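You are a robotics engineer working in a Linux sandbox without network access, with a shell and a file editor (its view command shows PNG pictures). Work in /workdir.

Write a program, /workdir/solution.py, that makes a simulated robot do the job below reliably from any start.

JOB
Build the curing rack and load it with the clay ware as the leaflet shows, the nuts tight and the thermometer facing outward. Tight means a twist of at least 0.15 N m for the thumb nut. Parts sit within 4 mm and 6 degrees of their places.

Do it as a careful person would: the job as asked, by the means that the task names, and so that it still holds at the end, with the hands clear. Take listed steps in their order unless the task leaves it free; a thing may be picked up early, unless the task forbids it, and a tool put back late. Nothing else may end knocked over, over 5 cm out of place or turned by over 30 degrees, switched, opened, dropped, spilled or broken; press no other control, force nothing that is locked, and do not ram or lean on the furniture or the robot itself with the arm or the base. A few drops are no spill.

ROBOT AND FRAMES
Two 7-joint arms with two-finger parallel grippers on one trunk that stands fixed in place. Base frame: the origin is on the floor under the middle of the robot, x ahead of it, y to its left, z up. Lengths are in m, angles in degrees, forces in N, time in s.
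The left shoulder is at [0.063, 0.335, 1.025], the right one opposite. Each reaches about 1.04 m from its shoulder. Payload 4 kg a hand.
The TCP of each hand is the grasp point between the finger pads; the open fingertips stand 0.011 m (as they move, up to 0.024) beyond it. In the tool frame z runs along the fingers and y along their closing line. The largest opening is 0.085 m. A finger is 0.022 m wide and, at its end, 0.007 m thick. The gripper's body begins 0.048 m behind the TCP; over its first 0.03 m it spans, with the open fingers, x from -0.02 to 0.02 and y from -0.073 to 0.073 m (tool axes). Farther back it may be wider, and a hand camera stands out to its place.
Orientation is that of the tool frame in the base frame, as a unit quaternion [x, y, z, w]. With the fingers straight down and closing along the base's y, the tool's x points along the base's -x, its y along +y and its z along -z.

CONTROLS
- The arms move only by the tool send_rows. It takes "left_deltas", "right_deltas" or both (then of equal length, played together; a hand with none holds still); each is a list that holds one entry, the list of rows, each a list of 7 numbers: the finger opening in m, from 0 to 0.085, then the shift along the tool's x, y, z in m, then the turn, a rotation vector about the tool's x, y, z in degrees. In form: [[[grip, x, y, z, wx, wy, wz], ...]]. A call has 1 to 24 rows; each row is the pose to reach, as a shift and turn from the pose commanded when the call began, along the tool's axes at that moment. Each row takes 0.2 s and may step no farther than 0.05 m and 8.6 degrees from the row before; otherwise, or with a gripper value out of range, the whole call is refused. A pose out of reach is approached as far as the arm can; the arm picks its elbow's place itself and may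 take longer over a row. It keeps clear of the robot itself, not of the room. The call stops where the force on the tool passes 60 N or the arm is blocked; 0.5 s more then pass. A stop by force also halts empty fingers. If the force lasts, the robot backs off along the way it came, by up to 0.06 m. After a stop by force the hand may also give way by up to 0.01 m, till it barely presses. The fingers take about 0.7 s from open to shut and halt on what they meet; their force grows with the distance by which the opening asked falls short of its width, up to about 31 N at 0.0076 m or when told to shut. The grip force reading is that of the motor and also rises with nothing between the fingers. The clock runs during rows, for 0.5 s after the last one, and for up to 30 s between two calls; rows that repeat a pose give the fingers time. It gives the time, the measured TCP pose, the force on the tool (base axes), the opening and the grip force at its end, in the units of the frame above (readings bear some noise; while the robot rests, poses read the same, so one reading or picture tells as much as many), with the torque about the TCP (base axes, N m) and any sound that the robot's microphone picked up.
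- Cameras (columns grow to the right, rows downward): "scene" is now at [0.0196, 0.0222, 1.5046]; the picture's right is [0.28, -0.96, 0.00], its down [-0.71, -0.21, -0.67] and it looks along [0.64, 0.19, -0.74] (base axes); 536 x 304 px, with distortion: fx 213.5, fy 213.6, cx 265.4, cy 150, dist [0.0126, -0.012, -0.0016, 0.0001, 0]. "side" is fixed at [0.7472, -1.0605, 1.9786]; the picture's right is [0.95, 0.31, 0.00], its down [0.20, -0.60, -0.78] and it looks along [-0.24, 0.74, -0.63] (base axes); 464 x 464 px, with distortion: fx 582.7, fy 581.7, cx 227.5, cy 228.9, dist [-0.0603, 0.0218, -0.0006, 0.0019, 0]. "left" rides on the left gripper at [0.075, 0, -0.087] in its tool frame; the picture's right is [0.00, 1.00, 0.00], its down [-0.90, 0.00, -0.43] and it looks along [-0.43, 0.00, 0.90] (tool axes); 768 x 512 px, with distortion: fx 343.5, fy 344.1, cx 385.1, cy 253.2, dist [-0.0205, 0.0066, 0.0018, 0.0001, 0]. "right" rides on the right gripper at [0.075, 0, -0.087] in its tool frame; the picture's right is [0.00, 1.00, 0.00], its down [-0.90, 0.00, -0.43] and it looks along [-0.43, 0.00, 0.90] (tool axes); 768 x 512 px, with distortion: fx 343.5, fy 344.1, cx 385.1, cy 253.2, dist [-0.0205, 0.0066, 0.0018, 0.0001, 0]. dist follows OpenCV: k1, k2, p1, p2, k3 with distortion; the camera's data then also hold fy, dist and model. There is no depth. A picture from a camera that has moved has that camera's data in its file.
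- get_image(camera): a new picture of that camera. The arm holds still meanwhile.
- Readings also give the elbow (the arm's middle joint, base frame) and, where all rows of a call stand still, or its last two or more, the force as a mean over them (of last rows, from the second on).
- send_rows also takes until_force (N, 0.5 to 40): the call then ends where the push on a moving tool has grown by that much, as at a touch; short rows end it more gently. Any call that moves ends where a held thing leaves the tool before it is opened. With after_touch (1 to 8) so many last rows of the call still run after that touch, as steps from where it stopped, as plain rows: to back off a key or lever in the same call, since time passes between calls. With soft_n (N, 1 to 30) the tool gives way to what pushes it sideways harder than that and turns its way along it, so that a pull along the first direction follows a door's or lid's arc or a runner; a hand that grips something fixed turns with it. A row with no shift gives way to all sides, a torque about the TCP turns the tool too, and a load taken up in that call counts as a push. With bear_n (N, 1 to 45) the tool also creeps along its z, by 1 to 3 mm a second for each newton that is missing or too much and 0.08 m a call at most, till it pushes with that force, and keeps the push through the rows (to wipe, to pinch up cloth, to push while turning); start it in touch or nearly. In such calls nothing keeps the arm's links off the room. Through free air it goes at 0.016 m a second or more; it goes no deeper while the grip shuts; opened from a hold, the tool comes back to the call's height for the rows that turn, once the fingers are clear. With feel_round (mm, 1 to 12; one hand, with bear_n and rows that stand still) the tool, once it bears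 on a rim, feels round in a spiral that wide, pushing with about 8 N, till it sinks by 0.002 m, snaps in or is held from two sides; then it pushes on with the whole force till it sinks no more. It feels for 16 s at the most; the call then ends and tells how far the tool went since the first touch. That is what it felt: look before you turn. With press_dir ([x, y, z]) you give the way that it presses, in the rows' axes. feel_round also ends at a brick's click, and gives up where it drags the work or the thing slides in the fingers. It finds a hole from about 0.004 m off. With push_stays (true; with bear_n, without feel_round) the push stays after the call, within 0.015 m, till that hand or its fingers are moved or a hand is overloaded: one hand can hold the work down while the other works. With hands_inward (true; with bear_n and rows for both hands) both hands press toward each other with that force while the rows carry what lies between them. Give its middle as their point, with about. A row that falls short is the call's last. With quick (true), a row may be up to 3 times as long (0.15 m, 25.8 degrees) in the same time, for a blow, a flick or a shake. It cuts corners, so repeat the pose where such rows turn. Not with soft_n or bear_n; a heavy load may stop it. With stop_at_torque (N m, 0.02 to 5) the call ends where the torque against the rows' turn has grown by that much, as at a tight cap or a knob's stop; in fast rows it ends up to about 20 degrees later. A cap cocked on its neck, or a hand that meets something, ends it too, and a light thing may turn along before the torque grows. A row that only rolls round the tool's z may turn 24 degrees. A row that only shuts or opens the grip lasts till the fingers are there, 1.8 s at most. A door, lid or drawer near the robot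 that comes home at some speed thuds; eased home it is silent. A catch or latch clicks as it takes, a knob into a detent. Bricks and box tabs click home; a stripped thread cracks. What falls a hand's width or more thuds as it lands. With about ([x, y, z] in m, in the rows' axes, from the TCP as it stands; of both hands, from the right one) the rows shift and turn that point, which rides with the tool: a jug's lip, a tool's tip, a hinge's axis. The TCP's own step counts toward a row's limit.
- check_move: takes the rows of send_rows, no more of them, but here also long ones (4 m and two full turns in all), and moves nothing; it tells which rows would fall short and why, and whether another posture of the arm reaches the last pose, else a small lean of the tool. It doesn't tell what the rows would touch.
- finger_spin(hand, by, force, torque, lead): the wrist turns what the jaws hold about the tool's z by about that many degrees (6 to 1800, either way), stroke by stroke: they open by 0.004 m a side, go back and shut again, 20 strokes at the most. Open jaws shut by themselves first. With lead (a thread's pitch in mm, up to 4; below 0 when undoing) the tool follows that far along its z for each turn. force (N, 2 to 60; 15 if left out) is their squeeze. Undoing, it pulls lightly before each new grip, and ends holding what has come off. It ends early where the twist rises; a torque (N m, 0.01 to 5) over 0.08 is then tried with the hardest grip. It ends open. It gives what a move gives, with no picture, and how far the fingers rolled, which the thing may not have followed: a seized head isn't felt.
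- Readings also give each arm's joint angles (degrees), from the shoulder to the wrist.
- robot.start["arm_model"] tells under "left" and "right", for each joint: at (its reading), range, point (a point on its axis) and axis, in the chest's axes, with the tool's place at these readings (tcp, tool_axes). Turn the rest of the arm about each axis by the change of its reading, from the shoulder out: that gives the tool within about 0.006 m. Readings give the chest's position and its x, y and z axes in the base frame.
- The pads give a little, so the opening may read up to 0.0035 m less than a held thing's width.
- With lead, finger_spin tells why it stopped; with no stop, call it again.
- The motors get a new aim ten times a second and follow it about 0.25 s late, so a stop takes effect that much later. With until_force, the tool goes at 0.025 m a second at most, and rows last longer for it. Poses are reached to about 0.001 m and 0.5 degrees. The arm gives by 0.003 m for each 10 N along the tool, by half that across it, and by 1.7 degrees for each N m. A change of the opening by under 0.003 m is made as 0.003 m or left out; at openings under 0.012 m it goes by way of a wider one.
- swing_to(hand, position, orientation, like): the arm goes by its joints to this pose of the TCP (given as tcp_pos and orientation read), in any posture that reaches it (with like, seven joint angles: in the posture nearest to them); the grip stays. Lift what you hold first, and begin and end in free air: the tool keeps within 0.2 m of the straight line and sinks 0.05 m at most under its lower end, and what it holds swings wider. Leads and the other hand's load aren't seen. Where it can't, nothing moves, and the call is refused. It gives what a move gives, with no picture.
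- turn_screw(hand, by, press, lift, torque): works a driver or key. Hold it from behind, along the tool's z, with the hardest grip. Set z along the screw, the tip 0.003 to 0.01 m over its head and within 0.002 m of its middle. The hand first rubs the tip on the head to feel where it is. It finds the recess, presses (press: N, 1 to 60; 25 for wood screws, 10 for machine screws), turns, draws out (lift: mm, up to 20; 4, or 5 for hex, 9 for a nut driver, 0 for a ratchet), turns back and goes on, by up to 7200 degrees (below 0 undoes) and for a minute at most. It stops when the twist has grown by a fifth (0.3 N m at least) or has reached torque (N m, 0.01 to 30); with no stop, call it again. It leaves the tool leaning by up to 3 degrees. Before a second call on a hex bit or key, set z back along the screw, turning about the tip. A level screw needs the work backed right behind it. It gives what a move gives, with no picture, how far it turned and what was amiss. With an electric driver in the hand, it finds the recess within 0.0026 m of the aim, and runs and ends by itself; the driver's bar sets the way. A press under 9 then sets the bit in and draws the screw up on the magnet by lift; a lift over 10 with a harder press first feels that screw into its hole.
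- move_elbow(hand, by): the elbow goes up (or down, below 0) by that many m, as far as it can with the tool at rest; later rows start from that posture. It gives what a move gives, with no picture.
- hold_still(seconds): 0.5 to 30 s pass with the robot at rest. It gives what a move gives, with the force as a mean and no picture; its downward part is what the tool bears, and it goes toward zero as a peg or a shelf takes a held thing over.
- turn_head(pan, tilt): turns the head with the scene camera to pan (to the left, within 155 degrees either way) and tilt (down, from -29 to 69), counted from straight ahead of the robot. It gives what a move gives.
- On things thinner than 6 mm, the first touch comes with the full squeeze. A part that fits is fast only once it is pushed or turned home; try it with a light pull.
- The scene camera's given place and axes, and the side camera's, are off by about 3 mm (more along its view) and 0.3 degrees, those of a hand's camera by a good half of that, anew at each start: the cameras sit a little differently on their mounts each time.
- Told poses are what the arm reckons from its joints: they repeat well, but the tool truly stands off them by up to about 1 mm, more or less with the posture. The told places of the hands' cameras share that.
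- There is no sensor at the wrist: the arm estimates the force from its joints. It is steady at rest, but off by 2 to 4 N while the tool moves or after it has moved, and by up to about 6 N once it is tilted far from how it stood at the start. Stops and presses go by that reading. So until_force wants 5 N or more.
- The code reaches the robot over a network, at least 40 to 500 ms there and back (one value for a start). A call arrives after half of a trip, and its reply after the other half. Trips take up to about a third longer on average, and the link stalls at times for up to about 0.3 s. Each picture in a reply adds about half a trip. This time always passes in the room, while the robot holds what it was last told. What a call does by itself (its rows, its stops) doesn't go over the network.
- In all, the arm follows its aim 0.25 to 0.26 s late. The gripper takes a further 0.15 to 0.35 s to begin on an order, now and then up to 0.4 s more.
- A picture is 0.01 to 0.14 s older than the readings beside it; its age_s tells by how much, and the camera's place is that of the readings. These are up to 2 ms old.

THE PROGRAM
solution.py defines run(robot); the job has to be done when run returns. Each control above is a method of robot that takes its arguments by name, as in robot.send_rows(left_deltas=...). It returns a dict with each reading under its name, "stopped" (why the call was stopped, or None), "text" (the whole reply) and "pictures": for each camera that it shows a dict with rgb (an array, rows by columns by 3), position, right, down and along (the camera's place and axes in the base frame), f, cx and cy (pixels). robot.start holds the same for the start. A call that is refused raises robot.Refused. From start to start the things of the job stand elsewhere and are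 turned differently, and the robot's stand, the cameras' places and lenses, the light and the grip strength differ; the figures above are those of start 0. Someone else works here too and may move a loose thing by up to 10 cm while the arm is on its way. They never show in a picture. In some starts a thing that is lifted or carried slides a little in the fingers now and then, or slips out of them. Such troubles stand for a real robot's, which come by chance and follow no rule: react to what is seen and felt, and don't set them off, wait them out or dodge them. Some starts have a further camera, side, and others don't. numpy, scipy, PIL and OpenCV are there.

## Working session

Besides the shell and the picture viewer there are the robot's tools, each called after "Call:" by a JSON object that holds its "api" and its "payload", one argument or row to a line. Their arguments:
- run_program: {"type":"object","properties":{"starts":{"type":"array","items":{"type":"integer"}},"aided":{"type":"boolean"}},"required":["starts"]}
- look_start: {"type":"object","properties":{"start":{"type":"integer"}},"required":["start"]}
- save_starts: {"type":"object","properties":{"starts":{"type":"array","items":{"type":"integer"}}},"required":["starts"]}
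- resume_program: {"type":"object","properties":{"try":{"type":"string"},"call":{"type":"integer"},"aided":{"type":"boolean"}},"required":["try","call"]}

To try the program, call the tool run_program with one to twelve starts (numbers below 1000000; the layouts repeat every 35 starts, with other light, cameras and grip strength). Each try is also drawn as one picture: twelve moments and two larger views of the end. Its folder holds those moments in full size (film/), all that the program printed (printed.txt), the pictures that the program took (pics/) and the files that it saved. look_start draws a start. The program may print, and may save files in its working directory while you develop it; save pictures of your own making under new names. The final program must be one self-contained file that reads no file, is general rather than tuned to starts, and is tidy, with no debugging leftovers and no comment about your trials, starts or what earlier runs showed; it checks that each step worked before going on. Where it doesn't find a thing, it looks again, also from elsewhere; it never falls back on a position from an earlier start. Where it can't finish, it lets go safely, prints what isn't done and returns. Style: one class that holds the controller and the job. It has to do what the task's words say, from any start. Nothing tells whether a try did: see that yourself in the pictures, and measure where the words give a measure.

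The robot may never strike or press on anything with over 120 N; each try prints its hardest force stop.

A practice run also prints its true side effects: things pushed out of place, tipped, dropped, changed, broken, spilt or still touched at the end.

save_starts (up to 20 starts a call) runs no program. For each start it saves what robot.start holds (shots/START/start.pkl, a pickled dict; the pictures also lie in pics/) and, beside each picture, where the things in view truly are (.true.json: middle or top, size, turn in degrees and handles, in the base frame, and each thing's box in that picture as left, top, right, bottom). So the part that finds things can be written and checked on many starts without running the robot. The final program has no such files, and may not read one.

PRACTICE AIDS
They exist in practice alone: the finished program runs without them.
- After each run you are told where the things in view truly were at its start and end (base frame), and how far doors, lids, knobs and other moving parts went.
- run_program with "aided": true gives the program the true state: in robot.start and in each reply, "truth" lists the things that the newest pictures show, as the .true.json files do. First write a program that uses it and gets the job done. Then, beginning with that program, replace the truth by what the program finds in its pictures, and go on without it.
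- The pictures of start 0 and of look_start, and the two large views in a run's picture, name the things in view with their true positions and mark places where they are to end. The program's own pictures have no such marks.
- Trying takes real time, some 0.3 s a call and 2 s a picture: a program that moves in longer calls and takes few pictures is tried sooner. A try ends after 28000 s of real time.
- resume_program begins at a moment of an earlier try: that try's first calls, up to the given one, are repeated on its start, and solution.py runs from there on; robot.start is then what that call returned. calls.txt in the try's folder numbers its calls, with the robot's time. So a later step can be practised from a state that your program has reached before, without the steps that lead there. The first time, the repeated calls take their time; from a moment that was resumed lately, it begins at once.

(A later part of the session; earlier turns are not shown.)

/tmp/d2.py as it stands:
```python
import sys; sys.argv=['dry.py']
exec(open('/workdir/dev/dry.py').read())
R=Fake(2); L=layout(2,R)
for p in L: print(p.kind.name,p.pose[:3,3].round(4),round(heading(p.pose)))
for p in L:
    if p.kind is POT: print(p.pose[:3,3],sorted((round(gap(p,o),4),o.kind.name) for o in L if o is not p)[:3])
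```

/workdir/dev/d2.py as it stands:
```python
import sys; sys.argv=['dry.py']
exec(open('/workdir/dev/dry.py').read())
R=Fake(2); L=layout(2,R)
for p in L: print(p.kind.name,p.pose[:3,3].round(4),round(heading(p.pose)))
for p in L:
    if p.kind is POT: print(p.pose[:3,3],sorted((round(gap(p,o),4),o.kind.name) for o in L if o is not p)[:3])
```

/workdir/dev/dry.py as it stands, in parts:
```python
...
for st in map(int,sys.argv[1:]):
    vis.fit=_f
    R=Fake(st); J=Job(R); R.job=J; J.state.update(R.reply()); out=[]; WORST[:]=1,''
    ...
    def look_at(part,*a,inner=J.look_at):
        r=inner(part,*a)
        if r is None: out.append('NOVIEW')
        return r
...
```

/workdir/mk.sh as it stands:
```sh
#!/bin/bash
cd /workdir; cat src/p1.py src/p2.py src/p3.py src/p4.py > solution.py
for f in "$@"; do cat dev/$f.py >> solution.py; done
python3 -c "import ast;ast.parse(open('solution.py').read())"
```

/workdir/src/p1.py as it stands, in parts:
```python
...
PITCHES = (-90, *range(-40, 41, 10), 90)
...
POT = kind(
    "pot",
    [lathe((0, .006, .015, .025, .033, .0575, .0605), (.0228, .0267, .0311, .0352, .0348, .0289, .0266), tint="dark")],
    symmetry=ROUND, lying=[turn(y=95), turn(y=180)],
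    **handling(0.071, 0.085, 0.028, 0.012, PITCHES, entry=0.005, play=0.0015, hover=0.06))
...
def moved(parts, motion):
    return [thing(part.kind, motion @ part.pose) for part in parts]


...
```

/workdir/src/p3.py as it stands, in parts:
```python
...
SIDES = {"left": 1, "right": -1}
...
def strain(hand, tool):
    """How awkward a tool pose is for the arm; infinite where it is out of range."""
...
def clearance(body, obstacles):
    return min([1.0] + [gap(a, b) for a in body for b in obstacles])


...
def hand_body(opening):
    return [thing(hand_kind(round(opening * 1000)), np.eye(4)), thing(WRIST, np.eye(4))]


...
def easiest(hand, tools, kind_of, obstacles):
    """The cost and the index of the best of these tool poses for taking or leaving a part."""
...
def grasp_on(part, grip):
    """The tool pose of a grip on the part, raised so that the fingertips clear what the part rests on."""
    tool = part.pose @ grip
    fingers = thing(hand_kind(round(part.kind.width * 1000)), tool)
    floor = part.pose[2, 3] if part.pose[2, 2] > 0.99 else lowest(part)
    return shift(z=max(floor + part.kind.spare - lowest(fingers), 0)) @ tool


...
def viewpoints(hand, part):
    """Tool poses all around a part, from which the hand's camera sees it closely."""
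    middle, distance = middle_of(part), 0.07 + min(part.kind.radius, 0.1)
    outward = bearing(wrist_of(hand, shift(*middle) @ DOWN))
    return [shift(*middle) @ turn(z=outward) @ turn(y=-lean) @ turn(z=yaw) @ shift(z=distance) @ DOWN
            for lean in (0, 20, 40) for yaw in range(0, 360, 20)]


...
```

```bash
cd /workdir/dev; export OMP_NUM_THREADS=1 OPENBLAS_NUM_THREADS=1; cat >> d2.py <<'EOF'
p=[p for p in L if p.kind is POT][2]
obs=[o for o in L if o is not p]
for hand in SIDES:
  for pitch,g in zip(PITCHES,POT.grips):
    G=[grasp_on(p,s@g) for s in POT.spins]
    print(hand,pitch,easiest(hand,G,POT,obs),sum(strain(hand,t)<np.inf for t in G),max([-1]+[round(clearance(moved(hand_body(.085),t),obs),4) for t in G if strain(hand,t)<np.inf]))
for hand in SIDES:
  V=viewpoints(hand,p)
  print(hand,[(round(strain(hand,t),1),round(clearance(moved(hand_body(.085),t),L),3)) for t in V if strain(hand,t)<np.inf])
EOF
python3 d2.py | tail -25; diff ../src_v2/p3.py ../src/p3.py | head -80
```

```text
[ 0.723 -0.105  0.925] [(np.float64(0.0212), 'beaker'), (np.float64(0.0349), 'leaflet'), (np.float64(0.0505), 'pot')]
left -90 (inf, 0) 0 -1
left -40 (inf, 0) 7 -0.02
left -30 (inf, 0) 4 -0.0126
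left -20 (inf, 0) 0 -1
left -10 (inf, 0) 0 -1
left 0 (inf, 0) 0 -1
left 10 (inf, 0) 0 -1
left 20 (inf, 0) 1 -0.013
left 30 (inf, 0) 6 -0.0035
left 40 (inf, 0) 8 -0.0052
left 90 (inf, 0) 0 -1
right -90 (inf, 0) 0 -1
right -40 (inf, 0) 10 -0.0117
right -30 (inf, 0) 10 0.0007
right -20 (np.float64(0.9759615576265477), np.int64(2)) 9 0.0185
right -10 (np.float64(1.7356931328663925), np.int64(2)) 6 0.0156
right 0 (inf, 0) 0 -1
right 10 (inf, 0) 9 -0.0021
right 20 (np.float64(1.3198522964565385), np.int64(13)) 11 0.0078
right 30 (np.float64(0.4458916309220428), np.int64(13)) 11 0.0165
right 40 (np.float64(1.1939481265206446), np.int64(14)) 11 0.0112
right 90 (inf, 0) 0 -1
left [(np.float64(1.8), np.float64(0.024)), (np.float64(1.4), np.float64(0.024)), (np.float64(1.1), np.float64(0.024)), (np.float64(0.9), np.float64(0.024)), (np.float64(0.9), np.float64(0.024)), (np.float64(0.8), np.float64(0.024)), (np.float64(0.8), np.float64(0.024)), (np.float64(0.8), np.float64(0.024)), (np.float64(0.8), np.float64(0.024)), (np.float64(0.8), np.float64(0.024)), (np.float64(0.8), np.float64(0.024)), (np.float64(0.8), np.float64(0.024)), (np.float64(0.9), np.float64(0.024)), (np.float64(0.9), np.float64(0.024)), (np.float64(1.1), np.float64(0.024)), (np.float64(1.4), np.float64(0.024))]
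right [(np.float64(1.2), np.float64(0.024)), (np.float64(0.8), np.float64(0.024)), (np.float64(0.5), np.float64(0.024)), (np.float64(0.4), np.float64(0.024)), (np.float64(0.3), np.float64(0.024)), (np.float64(0.2), np.float64(0.024)), (np.float64(0.2), np.float64(0.024)), (np.float64(0.2), np.float64(0.024)), (np.float64(0.2), np.float64(0.024)), (np.float64(0.2), np.float64(0.024)), (np.float64(0.2), np.float64(0.024)), (np.float64(0.2), np.float64(0.024)), (np.float64(0.3), np.float64(0.024)), (np.float64(0.4), np.float64(0.024)), (np.float64(0.5), np.float64(0.024)), (np.float64(0.8), np.float64(0.024)), (np.float64(1.8), np.float64(0.02)), (np.float64(1.4), np.float64(0.02)), (np.float64(1.1), np.float64(0.016)), (np.float64(0.9), np.float64(0.016)), (np.float64(0.9), np.float64(0.019)), (np.float64(0.8), np.float64(0.02)), (np.float64(0.8), np.float64(0.02)), (np.float64(0.8), np.float64(0.02)), (np.float64(0.8), np.float64(0.02)), (np.float64(0.8), np.float64(0.02)), (np.float64(0.8), np.float64(0.02)), (np.float64(0.8), np.float64(0.016)), (np.float64(0.9), np.float64(0.016)), (np.float64(0.9), np.float64(0.019)), (np.float64(1.1), np.float64(0.02)), (np.float64(1.4), np.float64(0.02))]
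108,114c108,116
< def stroke_range(hand, nut_pose, grip, obstacles):
<     """The longest clockwise stroke of the hand about an upright nut: its first yaw and its length."""
<     yaws = np.arange(0, -720, -10)
<     tools = [nut_pose @ turn(z=yaw) @ grip for yaw in yaws[:36]]
<     free = [strain(hand, tool) < np.inf and crowding(tool, NUT, obstacles) < np.inf for tool in tools]
<     lengths = [len(list(itertools.takewhile(bool, (free + free)[i:i + 36]))) for i in range(36)]
<     return yaws[np.argmax(lengths)], 10 * (max(lengths) - 1)
---
> def plan_strokes(hand, nut_pose, grip, obstacles):
>     """The best clockwise stroke of the hand about an upright nut: its cost, its first yaw and its length."""
>     yaws = np.arange(0, -360, -10)
>     tools = [nut_pose @ turn(z=yaw) @ grip for yaw in yaws]
>     costs = [strain(hand, tool) for tool in tools]
>     costs = 2 * [cost if cost == np.inf else cost + crowding(tool, NUT, obstacles) for cost, tool in zip(costs, tools)]
>     slanted = angle_between(grip[:3, 2], -UP) > 4
>     return min((max(costs[i:i + steps + 1]) + 90 / steps - 5 + 3 * slanted, yaws[i], 10 * steps)
>                for i in range(36) for steps in range(9, 19))
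117c119
< def plan_release(hand, kind_of, grip, goal, obstacles, onto_stud):
---
> def plan_release(hand, kind_of, grip, goal, obstacles, onto_stud=False):
120,122c122,123
<         yaw, length = stroke_range(hand, goal @ shift(z=-THREAD), grip, obstacles)
<         slanted = angle_between(grip[:3, 2], -UP) > 4
<         return (np.inf if length < 90 else 1500 / length - 4.5 + 3 * slanted), turn(z=yaw)
---
>         cost, yaw, _ = plan_strokes(hand, goal @ shift(z=-THREAD), grip, obstacles)
>         return cost, turn(z=yaw)
157a159,171
> def viewpoints(hand, part):
>     """Tool poses all around a part, from which the hand's camera sees it closely."""
>     middle, distance = middle_of(part), 0.07 + min(part.kind.radius, 0.1)
>     outward = bearing(wrist_of(hand, shift(*middle) @ DOWN))
>     return [shift(*middle) @ turn(z=outward) @ turn(y=-lean) @ turn(z=yaw) @ shift(z=distance) @ DOWN
>             for lean in (0, 20, 40) for yaw in range(0, 360, 20)]
> 
> 
> def aloft(hand, tool):
>     """The pose raised above everything on the counter."""
>     return within_reach(hand, shift(z=max(1.2 - tool[2, 3], 0)) @ tool)
> 
> 
159c173
<     return overlook(0.36, 0.55 * SIDES[hand])
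---
>     return shift(0.45, 0.6 * SIDES[hand], 1.2) @ turn(z=180 + 35 * SIDES[hand]) @ DOWN
```

```bash
cd /workdir/dev; export OMP_NUM_THREADS=1 OPENBLAS_NUM_THREADS=1; sed -e "s/if r is None: out.append('NOVIEW')/if r is None: out.append('NOVIEW'); print(part.pose[:3,3],[(p.pose[:3,3].round(3)) for p in J.every(POT)],[(place_of(s)[:3,3],s.done) for s in J.seats[:3]])/" dry.py > d3.py; python3 d3.py 2 2>&1 | head -5
```

```text
2 potL0 potL20 potR30 pstL10 pstL10 pstL10 pstL20 decL0 nutR0 nutL0/180 nutR0 nutL0/180 nutR0 nutL0/180 nutR0/180 beaL20 beaR30 beaR20 theR28 | t679 cpu4 span0.726 j7 140 room 13 nut
```

```bash
cd /workdir/dev; export OMP_NUM_THREADS=1 OPENBLAS_NUM_THREADS=1; rm d2.py d3.py; sed -i 's/^_f=fit$/_f=fit; _l=locate/; s/^    vis.fit=_f$/    vis.fit=_f; vis.locate=_l/' dry.py; (python3 dry.py $(seq 0 17) > /tmp/da.txt 2>&1 &  python3 dry.py $(seq 18 34) > /tmp/db.txt 2>&1; wait); cat /tmp/da.txt /tmp/db.txt | cut -c1-260
```

```text
0 potL0 potR10 potR20 pstL0 pstL0 pstL10 pstL20 decL0 nutR0 nutL0/180 nutR0 nutL0/180 nutR0/180 nutR0/180 beaL20 beaR20 beaR10 theR28 | t642 cpu4 span0.726 j7 140 room 14 nut
1 potR10 potR0 potR10 pstL20 pstL10 pstL10 pstL20 decL0 nutR0 nutL0/180 nutR0/180 nutR0/180 nutR0/180 beaR10 beaR10 beaR10 theR10 | t607 cpu3 span0.726 j7 140 room 13 thermometer
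2 potL0 potL20 potR30 pstL10 pstL10 pstL10 pstL20 decL0 nutR0 nutL0/180 nutR0 nutL0/180 nutR0 nutL0/180 nutR0/180 beaL20 beaR30 beaR20 theR28 | t679 cpu4 span0.726 j7 140 room 13 nut
3 potR10 potR0 potR20 pstL20 pstL0 pstL10 pstL20 decL0 nutR0 nutL0/180 nutR0/180 nutR0/180 nutR0/180 beaR20 beaR10 beaR20 theR20 | t610 cpu3 span0.726 j7 140 room 12 nut
4 potR10 potR0 potR20 pstL10 pstL0 pstL10 pstL20 decL0 nutR0 nutL0/180 nutR0 nutL0/180 nutR0/180 nutR0/180 beaR20 beaR10 beaR10 theR20 | t637 cpu4 span0.726 j7 140 room 12 nut
5 potL0 potL10 potR30 pstL10 pstL10 pstL10 pstL20 decL0 nutR0 nutL0/180 nutR0 nutL0/180 nutR0 nutL0/180 nutR0/180 beaL0 beaL30 beaR20 theR20 | t674 cpu4 span0.726 j7 140 room 13 beaker
6 potR10 potR0 potR20 pstL10 pstL10 pstL10 pstL20 decL0 nutR0 nutL0/180 nutR0/180 nutR0/180 nutR0/180 beaR20 beaR10 beaR10 theR20 | t608 cpu3 span0.729 j7 140 room 12 beaker
7 potR20 potR10 potR20 pstL20 pstL10 pstL10 pstL20 decL0 nutR0 nutL0/180 nutR0 nutL0/180 nutR0/180 nutR0/180 beaR20 beaR20 beaR10 theR20 | t631 cpu4 span0.726 j7 140 room 12 pot
8 potL10 potR10 potR20 pstL20 pstL10 pstL10 pstL20 decL0 nutR0 nutL0/180 nutR0 nutL0/180 nutR0/180 nutR0/180 beaL20 beaR20 beaR20 theR28 | t644 cpu4 span0.726 j7 140 room 13 post
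9 potL10 potR0 potR20 pstL10 pstL0 pstL10 pstL20 decL0 nutR0 nutL0/180 nutR0 nutL0/180 nutR0/180 nutR0/180 beaL20 beaR10 beaR10 theR22 | t638 cpu4 span0.726 j7 140 room 13 nut
10 potL10 potR10 potR10 pstL10 pstL0 pstL10 pstL20 decL0 nutR0 nutL0/180 nutR0 nutL0/180 nutR0 nutL0/180 nutR0/180 beaL20 beaR20 beaR20 theR20 | t677 cpu4 span0.726 j7 140 room 13 post
11 potL10 potR20 potR10 pstL10 pstL10 pstL10 pstL20 decL0 nutR0 nutL0/180 nutR0 nutL0/180 nutR0 nutL0/180 nutR0/180 beaL20 beaR30 beaR20 theR22 | t676 cpu4 span0.726 j7 140 room 12 nut
12 potR10 potR0 potR20 pstL20 pstL10 pstL10 pstL20 decL0 nutR0 nutL0/180 nutR0/180 nutR0/180 nutR0/180 beaR20 beaR10 beaR10 theR20 | t604 cpu3 span0.726 j7 140 room 13 post
13 potR10 potR0 potR10 pstL20 pstL10 pstL10 pstL20 decL0 nutR0 nutL0/180 nutR0/180 nutR0/180 nutR0/180 beaR10 beaR10 beaR10 theR10 | t606 cpu4 span0.726 j7 140 room 10 nut
14 potR10 potR0 potR10 pstL20 pstL10 pstL10 pstL20 decL0 nutR0 nutL0/180 nutR0/180 nutR0/180 nutR0/180 beaR20 beaR10 beaR10 theR20 | t601 cpu4 span0.736 j7 120 room 9 wrist
15 potR10 potR0 potR10 pstL30 pstL10 pstL10 pstL20 decL0 nutR0 nutL0/180 nutR0/180 nutR0/180 nutR0/180 beaR20 beaR10 beaR10 theR20 | t602 cpu4 span0.726 j7 120 room 12 wrist
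16 potL10 potR10 potR20 pstL10 pstL0 pstL10 pstL20 decL0 nutR0 nutL0/180 nutR0 nutL0/180 nutR0 nutL0/180 nutR0/180 beaL20 beaR20 beaR20 theR20 | t671 cpu5 span0.726 j7 140 room 13 post
17 potL10 potR10 potR20 pstL10 pstL0 pstL10 pstL20 decL0 nutR0 nutL0/180 nutR0 nutL0/180 nutR0/180 nutR0/180 beaL0 beaR20 beaR10 theR28 | t642 cpu4 span0.726 j7 140 room 13 nut
18 potR0 potR0 potR10 pstL20 pstL10 pstL10 pstL20 decL0 nutR15/150 nutR0/180 nutR0/180 nutR0/180 beaR10 beaR0 beaR10 theR10 | t602 cpu3 span0.726 j7 140 room 13 post
19 potR20 potR10 potR20 pstL30 pstL10 pstL10 pstL20 decL0 nutR0 nutL0/180 nutR15/150 nutR0 nutL0/180 nutR0/180 beaR20 beaR20 beaR20 theR20 | t661 cpu4 span0.729 j7 140 room 12 nut
20 potR10 potR10 potR20 pstL30 pstL20 pstL10 pstL20 decL0 nutR0 nutL0/180 nutR15/150 nutR0/180 nutR0/180 beaR10 beaR10 beaR20 theR20 | t637 cpu3 span0.732 j7 136 room 13 nut
21 potL0 potR20 potR20 pstL10 pstL10 pstL10 pstL20 decL0 nutR0 nutL0/180 nutR0 nutL0/180 nutR0 nutL0/180 nutR0/180 beaL20 beaR20 beaR20 theR22 | t670 cpu4 span0.726 j7 140 room 13 pot
22 potR20 potR10 potR0 pstL20 pstL10 pstL10 pstL20 decL0 nutR0 nutL0/180 nutR25/140 nutR0/180 nutR0/180 beaR20 beaR20 beaR20 theR20 | t636 cpu3 span0.731 j7 120 room 13 post
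23 potR0 potR0 potR10 pstL10 pstL10 pstL10 pstL10 decL0 nutR0/180 nutR0/180 nutR0/180 nutR0/180 beaR10 beaR10 beaR10 theR20 | t577 cpu3 span0.736 j7 140 room 12 deck
24 potR10 potR0 potR20 pstL20 pstL0 pstL10 pstL20 decL0 nutR0 nutL0/180 nutR0/180 nutR0/180 nutR0/180 beaR10 beaR0 beaR10 theR20 | t609 cpu4 span0.726 j7 140 room 13 post
25 potR0 potR0 potR10 pstL10 pstL10 pstL10 pstL10 decL0 nutR0/180 nutR0/180 nutR0/180 nutR0/180 beaR10 beaR0 beaR10 theR20 | t586 cpu3 span0.729 j7 140 room 9 wrist
26 potR10 potR0 potR10 pstL20 pstL0 pstL10 pstL20 decL0 nutR0 nutL0/180 nutR0/180 nutR0/180 nutR0/180 beaR20 beaR10 beaR10 theR20 | t599 cpu3 span0.732 j7 140 room 13 pot
27 potR10 potR0 potR20 pstL20 pstL10 pstL10 pstL20 decL0 nutR0 nutL15/180 nutR0/180 nutR0/180 nutR0/180 beaR10 beaR10 beaR10 theR20 | t652 cpu4 span0.726 j7 140 room 13 pot
28 potR10 potR0 potR10 pstL20 pstL10 pstL10 pstL20 decL0 nutR0 nutL0/180 nutR0/180 nutR0/180 nutR0/180 beaR20 beaR10 beaR20 theR20 | t602 cpu3 span0.726 j7 140 room 13 post
29 potL10 potR10 potR20 pstL10 pstL10 pstL10 pstL20 decL0 nutR0 nutL0/180 nutR0 nutL0/180 nutR0/180 nutR0/180 beaR20 beaR10 beaR10 theR20 | t638 cpu4 span0.726 j7 140 room 13 post
30 potR10 potR0 potR20 pstL30 pstL20 pstL10 pstL10 decL0 nutR0 nutL0/180 nutR0/180 nutR0/180 nutR0/180 beaR10 beaR10 beaR10 theR20 | t610 cpu3 span0.726 j7 140 room 12 post
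31 potR20 potR10 potR20 pstL30 pstL10 pstL20 pstL20 decL0 nutR0 nutL0/180 nutR0 nutL0/180 nutR0/180 nutR0/180 beaR30 beaR20 beaR20 theR30 | t636 cpu4 span0.732 j7 91 room 11 pot
32 potL0 potR10 potR10 pstL10 pstL0 pstL10 pstL20 decL0 nutR0 nutL0/180 nutR0 nutL0/180 nutR0/180 nutR0/180 beaL20 beaR20 beaR10 theR22 | t641 cpu4 span0.726 j7 140 room 10 pot
33 potR10 potR10 potR10 pstL10 pstL10 pstL10 pstL10 decL0 nutR0 nutL0/180 nutR0 nutL0/180 nutR0/180 nutR0/180 beaR10 beaR10 beaR10 theR10 | t631 cpu5 span0.726 j7 140 room 13 nut
34 potR10 potR10 potR20 pstL20 pstL10 pstL10 pstL20 decL0 nutR0 nutL0/180 nutR0/180 nutR0/180 nutR0/180 beaR20 beaR10 beaR10 theR20 | t603 cpu4 span0.733 j7 140 room 13 post
```

```bash
cd /workdir; ./mk.sh hooks
```

```text
(no output)
```

Call:
{"api": "run_program", "payload": {
  "starts": [0,2,3,14,20,43],
  "aided": true
}}

```text
start 0: the program ran to its end; ended at 447 s after 268 calls; force stops 0; side effects: none; picture: runs/025_start0/film.png
truly, at the start (base frame, m): blue oven pan middle [0.466, 0.192, 0.929], turned -140.0 degrees; upper deck middle [0.584, 0.494, 0.941], turned 2.0 degrees; square post middle [0.464, 0.615, 0.979], turned -88.0 degrees; square post middle [0.534, 0.617, 0.979], turned -88.0 degrees; square post middle [0.604, 0.62, 0.979], turned -88.0 degrees; square post middle [0.674, 0.622, 0.979], turned -88.0 degrees; little clay pot middle [0.484, -0.084, 0.955], turned -152.0 degrees; clay beaker middle [0.467, -0.22, 0.951], turned 115.0 degrees; little clay pot middle [0.603, -0.128, 0.955], turned -91.0 degrees; clay beaker middle [0.601, -0.222, 0.951], turned -91.0 degrees; little clay pot middle [0.706, -0.13, 0.955], turned -91.0 degrees; clay beaker middle [0.705, -0.224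, 0.951], turned -91.0 degrees; oven thermometer middle [0.731, -0.29, 0.958], turned -91.0 degrees; thumb nut middle [0.486, -0.292, 0.932], turned -91.0 degrees; thumb nut middle [0.544, -0.293, 0.932], turned -91.0 degrees; thumb nut middle [0.602, -0.293, 0.932], turned -91.0 degrees
truly, at the end (base frame, m): blue oven pan middle [0.466, 0.192, 0.929], turned -140.0 degrees; upper deck middle [0.584, 0.494, 0.941], turned 2.0 degrees; square post middle [0.608, 0.228, 0.973], turned -140.0 degrees; square post middle [0.528, 0.325, 0.973], turned -50.0 degrees; square post middle [0.404, 0.06, 0.973], turned -140.0 degrees; square post middle [0.324, 0.157, 0.973], turned -51.0 degrees; little clay pot middle [0.531, 0.246, 0.949], turned -112.0 degrees; clay beaker middle [0.467, -0.22, 0.951], turned 115.0 degrees; little clay pot middle [0.466, 0.192, 0.949], turned -81.0 degrees; clay beaker middle [0.601, -0.222, 0.951], turned -91.0 degrees; little clay pot middle [0.402, 0.139, 0.949], turned -96.0 degrees; clay beaker middle [0.705, -0.224, 0.951], turned -91.0 degrees; oven thermometer middle [0.731, -0.29, 0.958], turned -91.0 degrees; thumb nut middle [0.486, -0.292, 0.932], turned -91.0 degrees; thumb nut middle [0.544, -0.293, 0.932], turned -91.0 degrees; thumb nut middle [0.602, -0.293, 0.932], turned -91.0 degrees
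trying again: the left arm doesn't reach its goal
trying again: the left arm doesn't reach its goal
trying again: the left arm doesn't reach its goal
trying again: the left arm doesn't reach its goal
trying again: the left arm doesn't reach its goal
trying again: the left arm doesn't reach its goal
trying again: the left arm doesn't reach its goal
trying again: the left arm doesn't reach its goal
trying again: the left arm doesn't reach its goal
trying again: the left arm doesn't reach its goal
trying again: the left arm doesn't reach its goal
trying again: the left arm doesn't reach its goal
trying again: the left arm doesn't reach its goal
not done: a deck can't be fitted; still to be fitted: deck, nut, nut, nut, nut, beaker, beaker, beaker, thermometer
end 446.8 pics 66 cpu 38

start 2: the program ran to its end; ended at 704 s after 322 calls; force stops 0; side effects: none; picture: runs/025_start2/film.png
truly, at the start (base frame, m): blue oven pan middle [0.514, 0.23, 0.929], turned 92.0 degrees; upper deck middle [0.599, 0.5, 0.941], turned 2.0 degrees; square post middle [0.479, 0.621, 0.979], turned -88.0 degrees; square post middle [0.549, 0.623, 0.979], turned -88.0 degrees; square post middle [0.619, 0.626, 0.979], turned -88.0 degrees; square post middle [0.688, 0.629, 0.979], turned -88.0 degrees; little clay pot middle [0.493, -0.046, 0.951], turned 95.0 degrees; clay beaker middle [0.492, -0.208, 0.951], turned -88.0 degrees; little clay pot middle [0.592, -0.11, 0.955], turned -88.0 degrees; clay beaker middle [0.628, -0.213, 0.951], turned 6.0 degrees; little clay pot middle [0.723, -0.105, 0.955], turned 20.0 degrees; clay beaker middle [0.7, -0.2, 0.951], turned -88.0 degrees; oven thermometer middle [0.729, -0.265, 0.958], turned -88.0 degrees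; thumb nut middle [0.485, -0.279, 0.932], turned -88.0 degrees; thumb nut middle [0.543, -0.277, 0.932], turned -88.0 degrees; thumb nut middle [0.601, -0.275, 0.932], turned -88.0 degrees
truly, at the end (base frame, m): blue oven pan middle [0.514, 0.23, 0.929], turned 92.0 degrees; upper deck middle [0.53, 0.274, 1.003], turned -36.0 degrees; square post middle [0.581, 0.1, 0.973], turned -88.0 degrees; square post middle [0.572, 0.364, 0.973], turned -88.0 degrees; square post middle [0.455, 0.096, 0.973], turned -88.0 degrees; square post middle [0.445, 0.36, 0.973], turned -88.0 degrees; little clay pot middle [0.51, 0.314, 0.949], turned 142.0 degrees; clay beaker middle [0.492, -0.208, 0.951], turned -88.0 degrees; little clay pot middle [0.512, 0.231, 0.949], turned -101.0 degrees; clay beaker middle [0.628, -0.213, 0.951], turned 6.0 degrees; little clay pot middle [0.517, 0.144, 0.949], turned 33.0 degrees; clay beaker middle [0.7, -0.2, 0.951], turned -88.0 degrees; oven thermometer middle [0.729, -0.265, 0.958], turned -88.0 degrees; thumb nut middle [0.485, -0.279, 0.932], turned -88.0 degrees; thumb nut middle [0.543, -0.277, 0.932], turned -88.0 degrees; thumb nut middle [0.601, -0.275, 0.932], turned -88.0 degrees
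trying again: the left arm doesn't reach its goal
trying again: the left arm doesn't reach its goal
trying again: the left arm doesn't reach its goal
trying again: the left arm doesn't reach its goal
trying again: the left arm doesn't reach its goal
trying again: the left arm doesn't reach its goal
trying again: the deck is not in the fingers as it should be
trying again: the deck is not in the fingers as it should be
not done: the deck can't be found; still to be fitted: deck, nut, nut, nut, nut, beaker, beaker, beaker, thermometer
end 704.3 pics 91 cpu 66

start 3: the program ran to its end; ended at 1440 s after 768 calls; force stops 0; side effects: none; picture: runs/025_start3/film.png
truly, at the start (base frame, m): blue oven pan middle [0.47, 0.042, 0.929], turned -91.0 degrees; upper deck middle [0.595, 0.342, 0.941], turned 0.0 degrees; square post middle [0.48, 0.467, 0.979], turned -90.0 degrees; square post middle [0.55, 0.467, 0.979], turned -90.0 degrees; square post middle [0.62, 0.467, 0.979], turned -90.0 degrees; square post middle [0.69, 0.467, 0.979], turned -90.0 degrees; little clay pot middle [0.462, -0.215, 0.955], turned -164.0 degrees; clay beaker middle [0.495, -0.342, 0.951], turned -90.0 degrees; little clay pot middle [0.599, -0.248, 0.955], turned -90.0 degrees; clay beaker middle [0.582, -0.347, 0.951], turned 9.0 degrees; little clay pot middle [0.703, -0.248, 0.955], turned -90.0 degrees; clay beaker middle [0.728, -0.336, 0.951], turned 167.0 degrees; oven thermometer middle [0.73, -0.408, 0.958], turned -90.0 degrees; thumb nut middle [0.485, -0.413, 0.932], turned -90.0 degrees; thumb nut middle [0.543, -0.413, 0.932], turned -90.0 degrees; thumb nut middle [0.601, -0.413, 0.932], turned -90.0 degrees
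truly, at the end (base frame, m): blue oven pan middle [0.47, 0.042, 0.929], turned -91.0 degrees; upper deck middle [0.468, 0.043, 1.03], turned -91.0 degrees; square post middle [0.531, -0.091, 0.973], turned 89.0 degrees; square post middle [0.405, -0.09, 0.973], turned 180.0 degrees; square post middle [0.535, 0.173, 0.973], turned -93.0 degrees; square post middle [0.409, 0.174, 0.973], turned -93.0 degrees; little clay pot middle [0.471, 0.126, 0.949], turned -134.0 degrees; clay beaker middle [0.495, -0.342, 0.951], turned -90.0 degrees; little clay pot middle [0.469, 0.041, 0.949], turned -45.0 degrees; clay beaker middle [0.582, -0.347, 0.951], turned 9.0 degrees; little clay pot middle [0.468, -0.041, 0.949], turned 74.0 degrees; clay beaker middle [0.728, -0.336, 0.951], turned 167.0 degrees; oven thermometer middle [0.73, -0.408, 0.958], turned -90.0 degrees; thumb nut middle [0.535, 0.173, 1.024], turned 126.0 degrees; thumb nut middle [0.409, 0.174, 1.024], turned -105.0 degrees; thumb nut middle [0.289, -0.062, 0.922], turned 15.0 degrees
trying again: the rack was not where it was expected
trying again: the post doesn't go into its seat
trying again: the left arm doesn't reach its goal
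trying again: the left arm doesn't reach its goal
trying again: the right arm doesn't reach its goal
trying again: no hand can bring the nut to its seat
trying again: no hand can bring the nut to its seat
trying again: no hand can bring the nut to its seat
trying again: no hand can bring the nut to its seat
trying again: no hand can bring the nut to its seat
trying again: no hand can bring the nut to its seat
trying again: no hand can bring the nut to its seat
trying again: no hand can bring the nut to its seat
trying again: no hand can bring the nut to its seat
not done: a nut can't be fitted; still to be fitted: nut, nut, beaker, beaker, beaker, thermometer
end 1439.5 pics 165 cpu 72

start 14: the program ran to its end; ended at 439 s after 252 calls; force stops 0; side effects: none; picture: runs/025_start14/film.png
truly, at the start (base frame, m): blue oven pan middle [0.536, 0.012, 0.929], turned -96.0 degrees; upper deck middle [0.615, 0.302, 0.941], turned 2.0 degrees; square post middle [0.495, 0.422, 0.979], turned -88.0 degrees; square post middle [0.565, 0.425, 0.979], turned -88.0 degrees; square post middle [0.635, 0.428, 0.979], turned -88.0 degrees; square post middle [0.705, 0.431, 0.979], turned -88.0 degrees; little clay pot middle [0.487, -0.319, 0.955], turned -87.0 degrees; clay beaker middle [0.491, -0.413, 0.951], turned -87.0 degrees; little clay pot middle [0.59, -0.248, 0.951], turned 17.0 degrees; clay beaker middle [0.612, -0.357, 0.951], turned 172.0 degrees; little clay pot middle [0.694, -0.31, 0.955], turned -87.0 degrees; clay beaker middle [0.699, -0.404, 0.951], turned -87.0 degrees; oven thermometer middle [0.729, -0.468, 0.958], turned -87.0 degrees; thumb nut middle [0.484, -0.484, 0.932], turned -87.0 degrees; thumb nut middle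 [0.542, -0.482, 0.932], turned -87.0 degrees; thumb nut middle [0.6, -0.479, 0.932], turned -87.0 degrees
truly, at the end (base frame, m): blue oven pan middle [0.536, 0.012, 0.929], turned -96.0 degrees; upper deck middle [0.614, 0.302, 0.941], turned 3.0 degrees; square post middle [0.583, -0.126, 0.973], turned -96.0 degrees; square post middle [0.458, -0.112, 0.973], turned -96.0 degrees; square post middle [0.612, 0.136, 0.973], turned -96.0 degrees; square post middle [0.488, 0.151, 0.973], turned -96.0 degrees; little clay pot middle [0.544, 0.095, 0.949], turned -19.0 degrees; clay beaker middle [0.491, -0.413, 0.951], turned -87.0 degrees; little clay pot middle [0.535, 0.013, 0.949], turned 41.0 degrees; clay beaker middle [0.612, -0.358, 0.951], turned 172.0 degrees; little clay pot middle [0.526, -0.071, 0.949], turned -79.0 degrees; clay beaker middle [0.699, -0.404, 0.951], turned -87.0 degrees; oven thermometer middle [0.729, -0.468, 0.958], turned -87.0 degrees; thumb nut middle [0.484, -0.484, 0.932], turned -87.0 degrees; thumb nut middle [0.542, -0.482, 0.932], turned -87.0 degrees; thumb nut middle [0.6, -0.479, 0.932], turned -87.0 degrees
trying again: the left arm doesn't reach its goal
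trying again: the left arm doesn't reach its goal
trying again: the left arm doesn't reach its goal
trying again: the left arm doesn't reach its goal
trying again: the left arm doesn't reach its goal
trying again: the left arm doesn't reach its goal
trying again: the left arm doesn't reach its goal
trying again: the left arm doesn't reach its goal
trying again: the left arm doesn't reach its goal
trying again: the deck is not in the fingers as it should be
not done: a deck can't be fitted; still to be fitted: deck, nut, nut, nut, nut, beaker, beaker, beaker, thermometer
end 439.1 pics 71 cpu 43

start 20: the program ran to its end; ended at 1169 s after 621 calls; force stops 0; side effects: none; picture: runs/025_start20/film.png
truly, at the start (base frame, m): blue oven pan middle [0.549, 0.005, 0.929], turned -61.0 degrees; upper deck middle [0.656, 0.303, 0.941], turned -2.0 degrees; square post middle [0.545, 0.432, 0.979], turned -92.0 degrees; square post middle [0.615, 0.429, 0.979], turned -92.0 degrees; square post middle [0.685, 0.427, 0.979], turned -92.0 degrees; square post middle [0.755, 0.425, 0.979], turned -92.0 degrees; little clay pot middle [0.535, -0.311, 0.955], turned -90.0 degrees; clay beaker middle [0.534, -0.405, 0.951], turned -90.0 degrees; little clay pot middle [0.639, -0.312, 0.955], turned -90.0 degrees; clay beaker middle [0.638, -0.406, 0.951], turned -90.0 degrees; little clay pot middle [0.743, -0.313, 0.955], turned -90.0 degrees; clay beaker middle [0.742, -0.407, 0.951], turned -90.0 degrees; oven thermometer middle [0.769, -0.473, 0.958], turned -90.0 degrees; thumb nut middle [0.524, -0.476, 0.932], turned -90.0 degrees; thumb nut middle [0.582, -0.477, 0.932], turned -90.0 degrees; thumb nut middle [0.64, -0.477, 0.932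], turned -90.0 degrees
truly, at the end (base frame, m): blue oven pan middle [0.548, 0.005, 0.929], turned -61.0 degrees; upper deck middle [0.548, 0.003, 1.03], turned -61.0 degrees; square post middle [0.667, -0.08, 0.973], turned -151.0 degrees; square post middle [0.557, -0.141, 0.973], turned -152.0 degrees; square post middle [0.54, 0.151, 0.973], turned -152.0 degrees; square post middle [0.429, 0.09, 0.973], turned -152.0 degrees; little clay pot middle [0.508, 0.078, 0.949], turned -32.0 degrees; clay beaker middle [0.534, -0.405, 0.951], turned -90.0 degrees; little clay pot middle [0.549, 0.005, 0.949], turned 14.0 degrees; clay beaker middle [0.638, -0.406, 0.951], turned -90.0 degrees; little clay pot middle [0.59, -0.069, 0.949], turned 164.0 degrees; clay beaker middle [0.742, -0.407, 0.951], turned -90.0 degrees; oven thermometer middle [0.769, -0.473, 0.958], turned -90.0 degrees; thumb nut middle [0.54, 0.151, 1.024], turned 4.0 degrees; thumb nut middle [0.667, -0.08, 1.024], turned 29.0 degrees; thumb nut middle [0.429, 0.09, 1.024], turned -8.0 degrees
trying again: the left arm doesn't reach its goal
trying again: the left arm doesn't reach its goal
trying again: the left arm doesn't reach its goal
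trying again: the left arm doesn't reach its goal
trying again: the left arm doesn't reach its goal
trying again: the left arm doesn't reach its goal
trying again: the left arm doesn't reach its goal
trying again: the left arm doesn't reach its goal
trying again: the left arm doesn't reach its goal
trying again: the left arm doesn't reach its goal
trying again: the right arm doesn't reach its goal
trying again: the right arm doesn't reach its goal
trying again: the left arm doesn't reach its goal
trying again: the left arm doesn't reach its goal
trying again: the right arm doesn't reach its goal
trying again: the right arm doesn't reach its goal
trying again: the right arm doesn't reach its goal
trying again: the right arm doesn't reach its goal
trying again: the right arm doesn't reach its goal
trying again: the right arm doesn't reach its goal
trying again: the right arm doesn't reach its goal
trying again: the right arm doesn't reach its goal
trying again: the right arm doesn't reach its goal
trying again: the right arm doesn't reach its goal
not done: a nut can't be fitted; still to be fitted: nut, beaker, beaker, beaker, thermometer
end 1168.6 pics 103 cpu 48

start 43: the program ran to its end; ended at 430 s after 251 calls; force stops 0; side effects: none; picture: runs/025_start43/film.png
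truly, at the start (base frame, m): blue oven pan middle [0.549, 0.119, 0.929], turned -93.0 degrees; upper deck middle [0.61, 0.388, 0.941], turned 0.0 degrees; square post middle [0.495, 0.513, 0.979], turned -90.0 degrees; square post middle [0.565, 0.513, 0.979], turned -90.0 degrees; square post middle [0.635, 0.513, 0.979], turned -90.0 degrees; square post middle [0.705, 0.513, 0.979], turned -90.0 degrees; little clay pot middle [0.511, -0.1, 0.945], turned 75.0 degrees; clay beaker middle [0.487, -0.268, 0.951], turned 93.0 degrees; little clay pot middle [0.606, -0.228, 0.955], turned -90.0 degrees; clay beaker middle [0.626, -0.32, 0.951], turned 118.0 degrees; little clay pot middle [0.71, -0.229, 0.955], turned -90.0 degrees; clay beaker middle [0.709, -0.323, 0.951], turned -90.0 degrees; oven thermometer middle [0.735, -0.389, 0.958], turned -90.0 degrees; thumb nut middle [0.49, -0.392, 0.932], turned -90.0 degrees; thumb nut middle [0.548, -0.393, 0.932], turned -90.0 degrees; thumb nut middle [0.606, -0.393, 0.932], turned -90.0 degrees
truly, at the end (base frame, m): blue oven pan middle [0.549, 0.119, 0.929], turned -93.0 degrees; upper deck middle [0.61, 0.388, 0.941], turned 0.0 degrees; square post middle [0.605, -0.017, 0.973], turned -93.0 degrees; square post middle [0.619, 0.247, 0.973], turned -93.0 degrees; square post middle [0.479, -0.009, 0.973], turned -93.0 degrees; square post middle [0.493, 0.254, 0.973], turned -93.0 degrees; little clay pot middle [0.553, 0.202, 0.949], turned 117.0 degrees; clay beaker middle [0.487, -0.268, 0.951], turned 93.0 degrees; little clay pot middle [0.549, 0.119, 0.949], turned -33.0 degrees; clay beaker middle [0.626, -0.32, 0.951], turned 118.0 degrees; little clay pot middle [0.544, 0.035, 0.949],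 turned -18.0 degrees; clay beaker middle [0.709, -0.323, 0.951], turned -90.0 degrees; oven thermometer middle [0.735, -0.389, 0.958], turned -90.0 degrees; thumb nut middle [0.49, -0.392, 0.932], turned -90.0 degrees; thumb nut middle [0.548, -0.393, 0.932], turned -90.0 degrees; thumb nut middle [0.606, -0.393, 0.932], turned -90.0 degrees
trying again: the left arm doesn't reach its goal
trying again: the left arm doesn't reach its goal
trying again: the left arm doesn't reach its goal
trying again: the left arm doesn't reach its goal
trying again: the left arm doesn't reach its goal
trying again: the left arm doesn't reach its goal
trying again: the left arm doesn't reach its goal
trying again: the left arm doesn't reach its goal
trying again: the left arm doesn't reach its goal
trying again: the left arm doesn't reach its goal
not done: a deck can't be fitted; still to be fitted: deck, nut, nut, nut, nut, beaker, beaker, beaker, thermometer
end 430.3 pics 68 cpu 41
```

```bash
cd /workdir/runs; for r in 025_start0 025_start43 025_start20; do echo == $r; grep -n -B1 -A1 "MISS\|!!" $r/log.txt | cut -c1-230 | head -24; done
```

```text
== 025_start0
2-   44.6 c22    pick pot(0.4838,-0.0844,0.9550 y0.0 t0.0) left
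3:   63.3 c24     !! order RuntimeError('swing_to was refused: it found no way there; nothing moved')
4-   70.9 c27     examine v7x1 pot(0.4848,-0.0842,0.9562 y0.0 t0.0) err[0.8,-0.2,1.2 T0] q2.23 s1.00
--
62-  193.4 c102   pick post(0.5345,0.6171,0.9793 y1.9 t0.0) left
63:  196.6 c103    !! order RuntimeError('swing_to was refused: it found no way there; nothing moved')
64:  197.4 c104    drive MISS left [-0.337 -0.198  0.124] j[7.2, 37.9, -12.6, 23.5, 8.8, 117.1, 37.5]
65:  197.4 c104   !! pick RuntimeError("the left arm doesn't reach its goal")
66-  197.4 c104   pick post(0.5345,0.6171,0.9793 y1.9 t0.0) left
67:  197.4 c104    !! order RuntimeError('swing_to was refused: it found no way there; nothing moved')
68:  200.3 c105    drive MISS left [-0.02  -0.068  0.128] j[-24.7, 36.8, -1.1, 25.2, 0.5, 117.7, 31.6]
69:  200.3 c105   !! pick RuntimeError("the left arm doesn't reach its goal")
70-  200.3 c105   pick post(0.5345,0.6171,0.9793 y1.9 t0.0) left
71:  201.3 c106    drive MISS left [-0.011 -0.044  0.128] j[-28.5, 37.5, -6.6, 24.1, 4.4, 117.4, 29.7]
72:  201.3 c106    !! order RuntimeError('swing_to was refused: it found no way there; nothing moved')
73:  202.1 c107    drive MISS left [-0.007 -0.034  0.127] j[-28.3, 37.7, -0.9, 23.5, 0.4, 117.6, 30.6]
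74:  202.1 c107   !! pick RuntimeError("the left arm doesn't reach its goal")
75-  202.1 c107   pick post(0.5345,0.6171,0.9793 y1.9 t0.0) left
76:  202.9 c108    drive MISS left [-0.004 -0.027  0.125] j[-29.1, 38.0, -0.8, 23.2, 0.4, 117.6, 30.4]
77:  203.9 c109    !! order RuntimeError('swing_to was refused: it found no way there; nothing moved')
78-  206.2 c111    examine v31x1 post(0.5345,0.6170,0.9792 y3.5 t0.0) err[0.5,0.0,0.2 y1.5 T0] q1.65 s1.00
--
139-  328.7 c195   pick deck(0.5843,0.4944,0.9411 y2.0 t0.0) left
140:  330.6 c196    !! order RuntimeError('swing_to was refused: it found no way there; nothing moved')
== 025_start43
122-  316.7 c179   measure_seat v58 pan(0.5495,0.1201,0.9287 y86.8 t0.0) err[0.5,1.1,-0.3 y-0.2 T0] q1.95
123:  319.4 c180   drive MISS left [0.009 0.002 0.081] j[23.4, 33.9, -0.6, 27.0, 1.0, 117.0, -20.4]
124-  321.9 c183   measure_seat v59 pan(0.5495,0.1197,0.9288 y86.8 t0.0) err[0.5,0.7,-0.2 y-0.2 T0] q1.77
125-  321.9 c183   pick deck(0.6106,0.3898,0.9407 y-0.0 t0.0) left
126:  324.0 c184    !! order RuntimeError('swing_to was refused: it found no way there; nothing moved')
127:  326.8 c185    drive MISS left [ 0.093 -0.039  0.192] j[5.8, 36.2, 6.0, 26.1, -3.9, 117.3, -58.5]
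128:  326.8 c185   !! pick RuntimeError("the left arm doesn't reach its goal")
129-  331.1 c188   measure_seat v60 pan(0.5492,0.1196,0.9288 y86.7 t0.0) err[0.2,0.6,-0.2 y-0.3 T0] q1.77
130-  331.1 c188   pick deck(0.6106,0.3898,0.9407 y-0.0 t0.0) left
131:  333.2 c189    !! order RuntimeError('swing_to was refused: it found no way there; nothing moved')
132:  336.2 c190    drive MISS left [ 0.079 -0.023  0.191] j[1.1, 36.6, -3.8, 25.8, 2.5, 117.1, -64.9]
133:  336.2 c190   !! pick RuntimeError("the left arm doesn't reach its goal")
134-  342.5 c194   measure_seat v61 pan(0.5495,0.1194,0.9287 y86.7 t0.0) err[0.5,0.4,-0.3 y-0.3 T0] q1.77
135-  342.5 c194   pick deck(0.6106,0.3898,0.9407 y-0.0 t0.0) left
136:  344.7 c195    !! order RuntimeError('swing_to was refused: it found no way there; nothing moved')
137:  347.4 c196    drive MISS left [ 0.094 -0.037  0.191] j[3.1, 36.5, -3.5, 26.0, 2.2, 117.4, -60.7]
138:  347.4 c196   !! pick RuntimeError("the left arm doesn't reach its goal")
139-  353.2 c200   measure_seat v62 pan(0.5493,0.1196,0.9288 y86.8 t0.0) err[0.3,0.6,-0.2 y-0.2 T0] q1.78
140-  353.2 c200   pick deck(0.6106,0.3898,0.9407 y-0.0 t0.0) left
141:  355.4 c201    !! order RuntimeError('swing_to was refused: it found no way there; nothing moved')
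142:  358.1 c202    drive MISS left [ 0.094 -0.036  0.191] j[2.9, 36.6, -4.8, 25.8, 3.4, 117.5, -60.9]
143:  358.1 c202   !! pick RuntimeError("the left arm doesn't reach its goal")
144-  364.0 c206   measure_seat v63 pan(0.5494,0.1195,0.9288 y86.7 t0.0) err[0.4,0.5,-0.2 y-0.3 T0] q1.76
145-  364.0 c206   pick deck(0.6106,0.3898,0.9407 y-0.0 t0.0) left
== 025_start20
117-  317.6 c177   measure_seat v55 pan(0.5480,0.0047,0.9287 y119.1 t0.0) err[-1.0,-0.3,-0.3 y0.1 T0] q1.91
118:  320.6 c178   drive MISS left [0.024 0.031 0.082] j[36.5, 36.6, 3.2, 22.1, 0.6, 117.3, -57.9]
119:  320.6 c178   !! order RuntimeError('swing_to was refused: it found no way there; nothing moved')
120:  321.5 c179   drive MISS left [0.025 0.036 0.081] j[35.8, 36.5, 2.9, 22.5, 0.0, 117.7, -58.6]
121:  321.5 c179  !! fill RuntimeError("the left arm doesn't reach its goal")
122:  322.5 c180   drive MISS left [0.026 0.042 0.078] j[35.3, 35.8, 2.8, 24.4, -0.6, 117.1, -60.2]
123:  322.5 c180   !! order RuntimeError('swing_to was refused: it found no way there; nothing moved')
124:  323.6 c181   drive MISS left [0.026 0.045 0.076] j[33.4, 35.8, -2.6, 24.6, 2.4, 117.3, -62.0]
125:  323.6 c181  !! fill RuntimeError("the left arm doesn't reach its goal")
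126:  324.7 c182   drive MISS left [0.025 0.045 0.075] j[33.4, 35.8, -2.4, 25.0, 2.3, 117.0, -62.4]
127:  324.7 c182   !! order RuntimeError('swing_to was refused: it found no way there; nothing moved')
128:  325.6 c183   drive MISS left [0.024 0.045 0.074] j[33.4, 35.9, -2.4, 25.0, 2.3, 116.9, -62.4]
129:  325.6 c183  !! fill RuntimeError("the left arm doesn't reach its goal")
130:  326.4 c184   drive MISS left [0.025 0.045 0.073] j[33.2, 36.5, -2.5, 24.0, 2.1, 117.7, -62.3]
131:  326.4 c184   !! order RuntimeError('swing_to was refused: it found no way there; nothing moved')
132:  327.3 c185   drive MISS left [0.023 0.044 0.071] j[33.1, 36.6, -2.5, 24.0, 2.1, 117.6, -62.3]
133:  327.3 c185  !! fill RuntimeError("the left arm doesn't reach its goal")
134:  328.1 c186   drive MISS left [0.023 0.043 0.071] j[33.3, 36.8, -2.4, 23.7, 2.1, 117.7, -62.8]
135:  328.1 c186   !! order RuntimeError('swing_to was refused: it found no way there; nothing moved')
136:  329.0 c187   drive MISS left [0.023 0.043 0.07 ] j[33.2, 36.8, -2.4, 24.1, 2.1, 117.4, -62.8]
137:  329.0 c187  !! fill RuntimeError("the left arm doesn't reach its goal")
138:  329.8 c188   drive MISS left [0.022 0.043 0.069] j[33.2, 36.9, -2.4, 24.0, 2.1, 117.3, -62.7]
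139:  329.8 c188   !! order RuntimeError('swing_to was refused: it found no way there; nothing moved')
140:  330.8 c189   drive MISS left [0.022 0.042 0.068] j[33.3, 36.9, -2.4, 24.3, 2.1, 117.1, -62.8]
```

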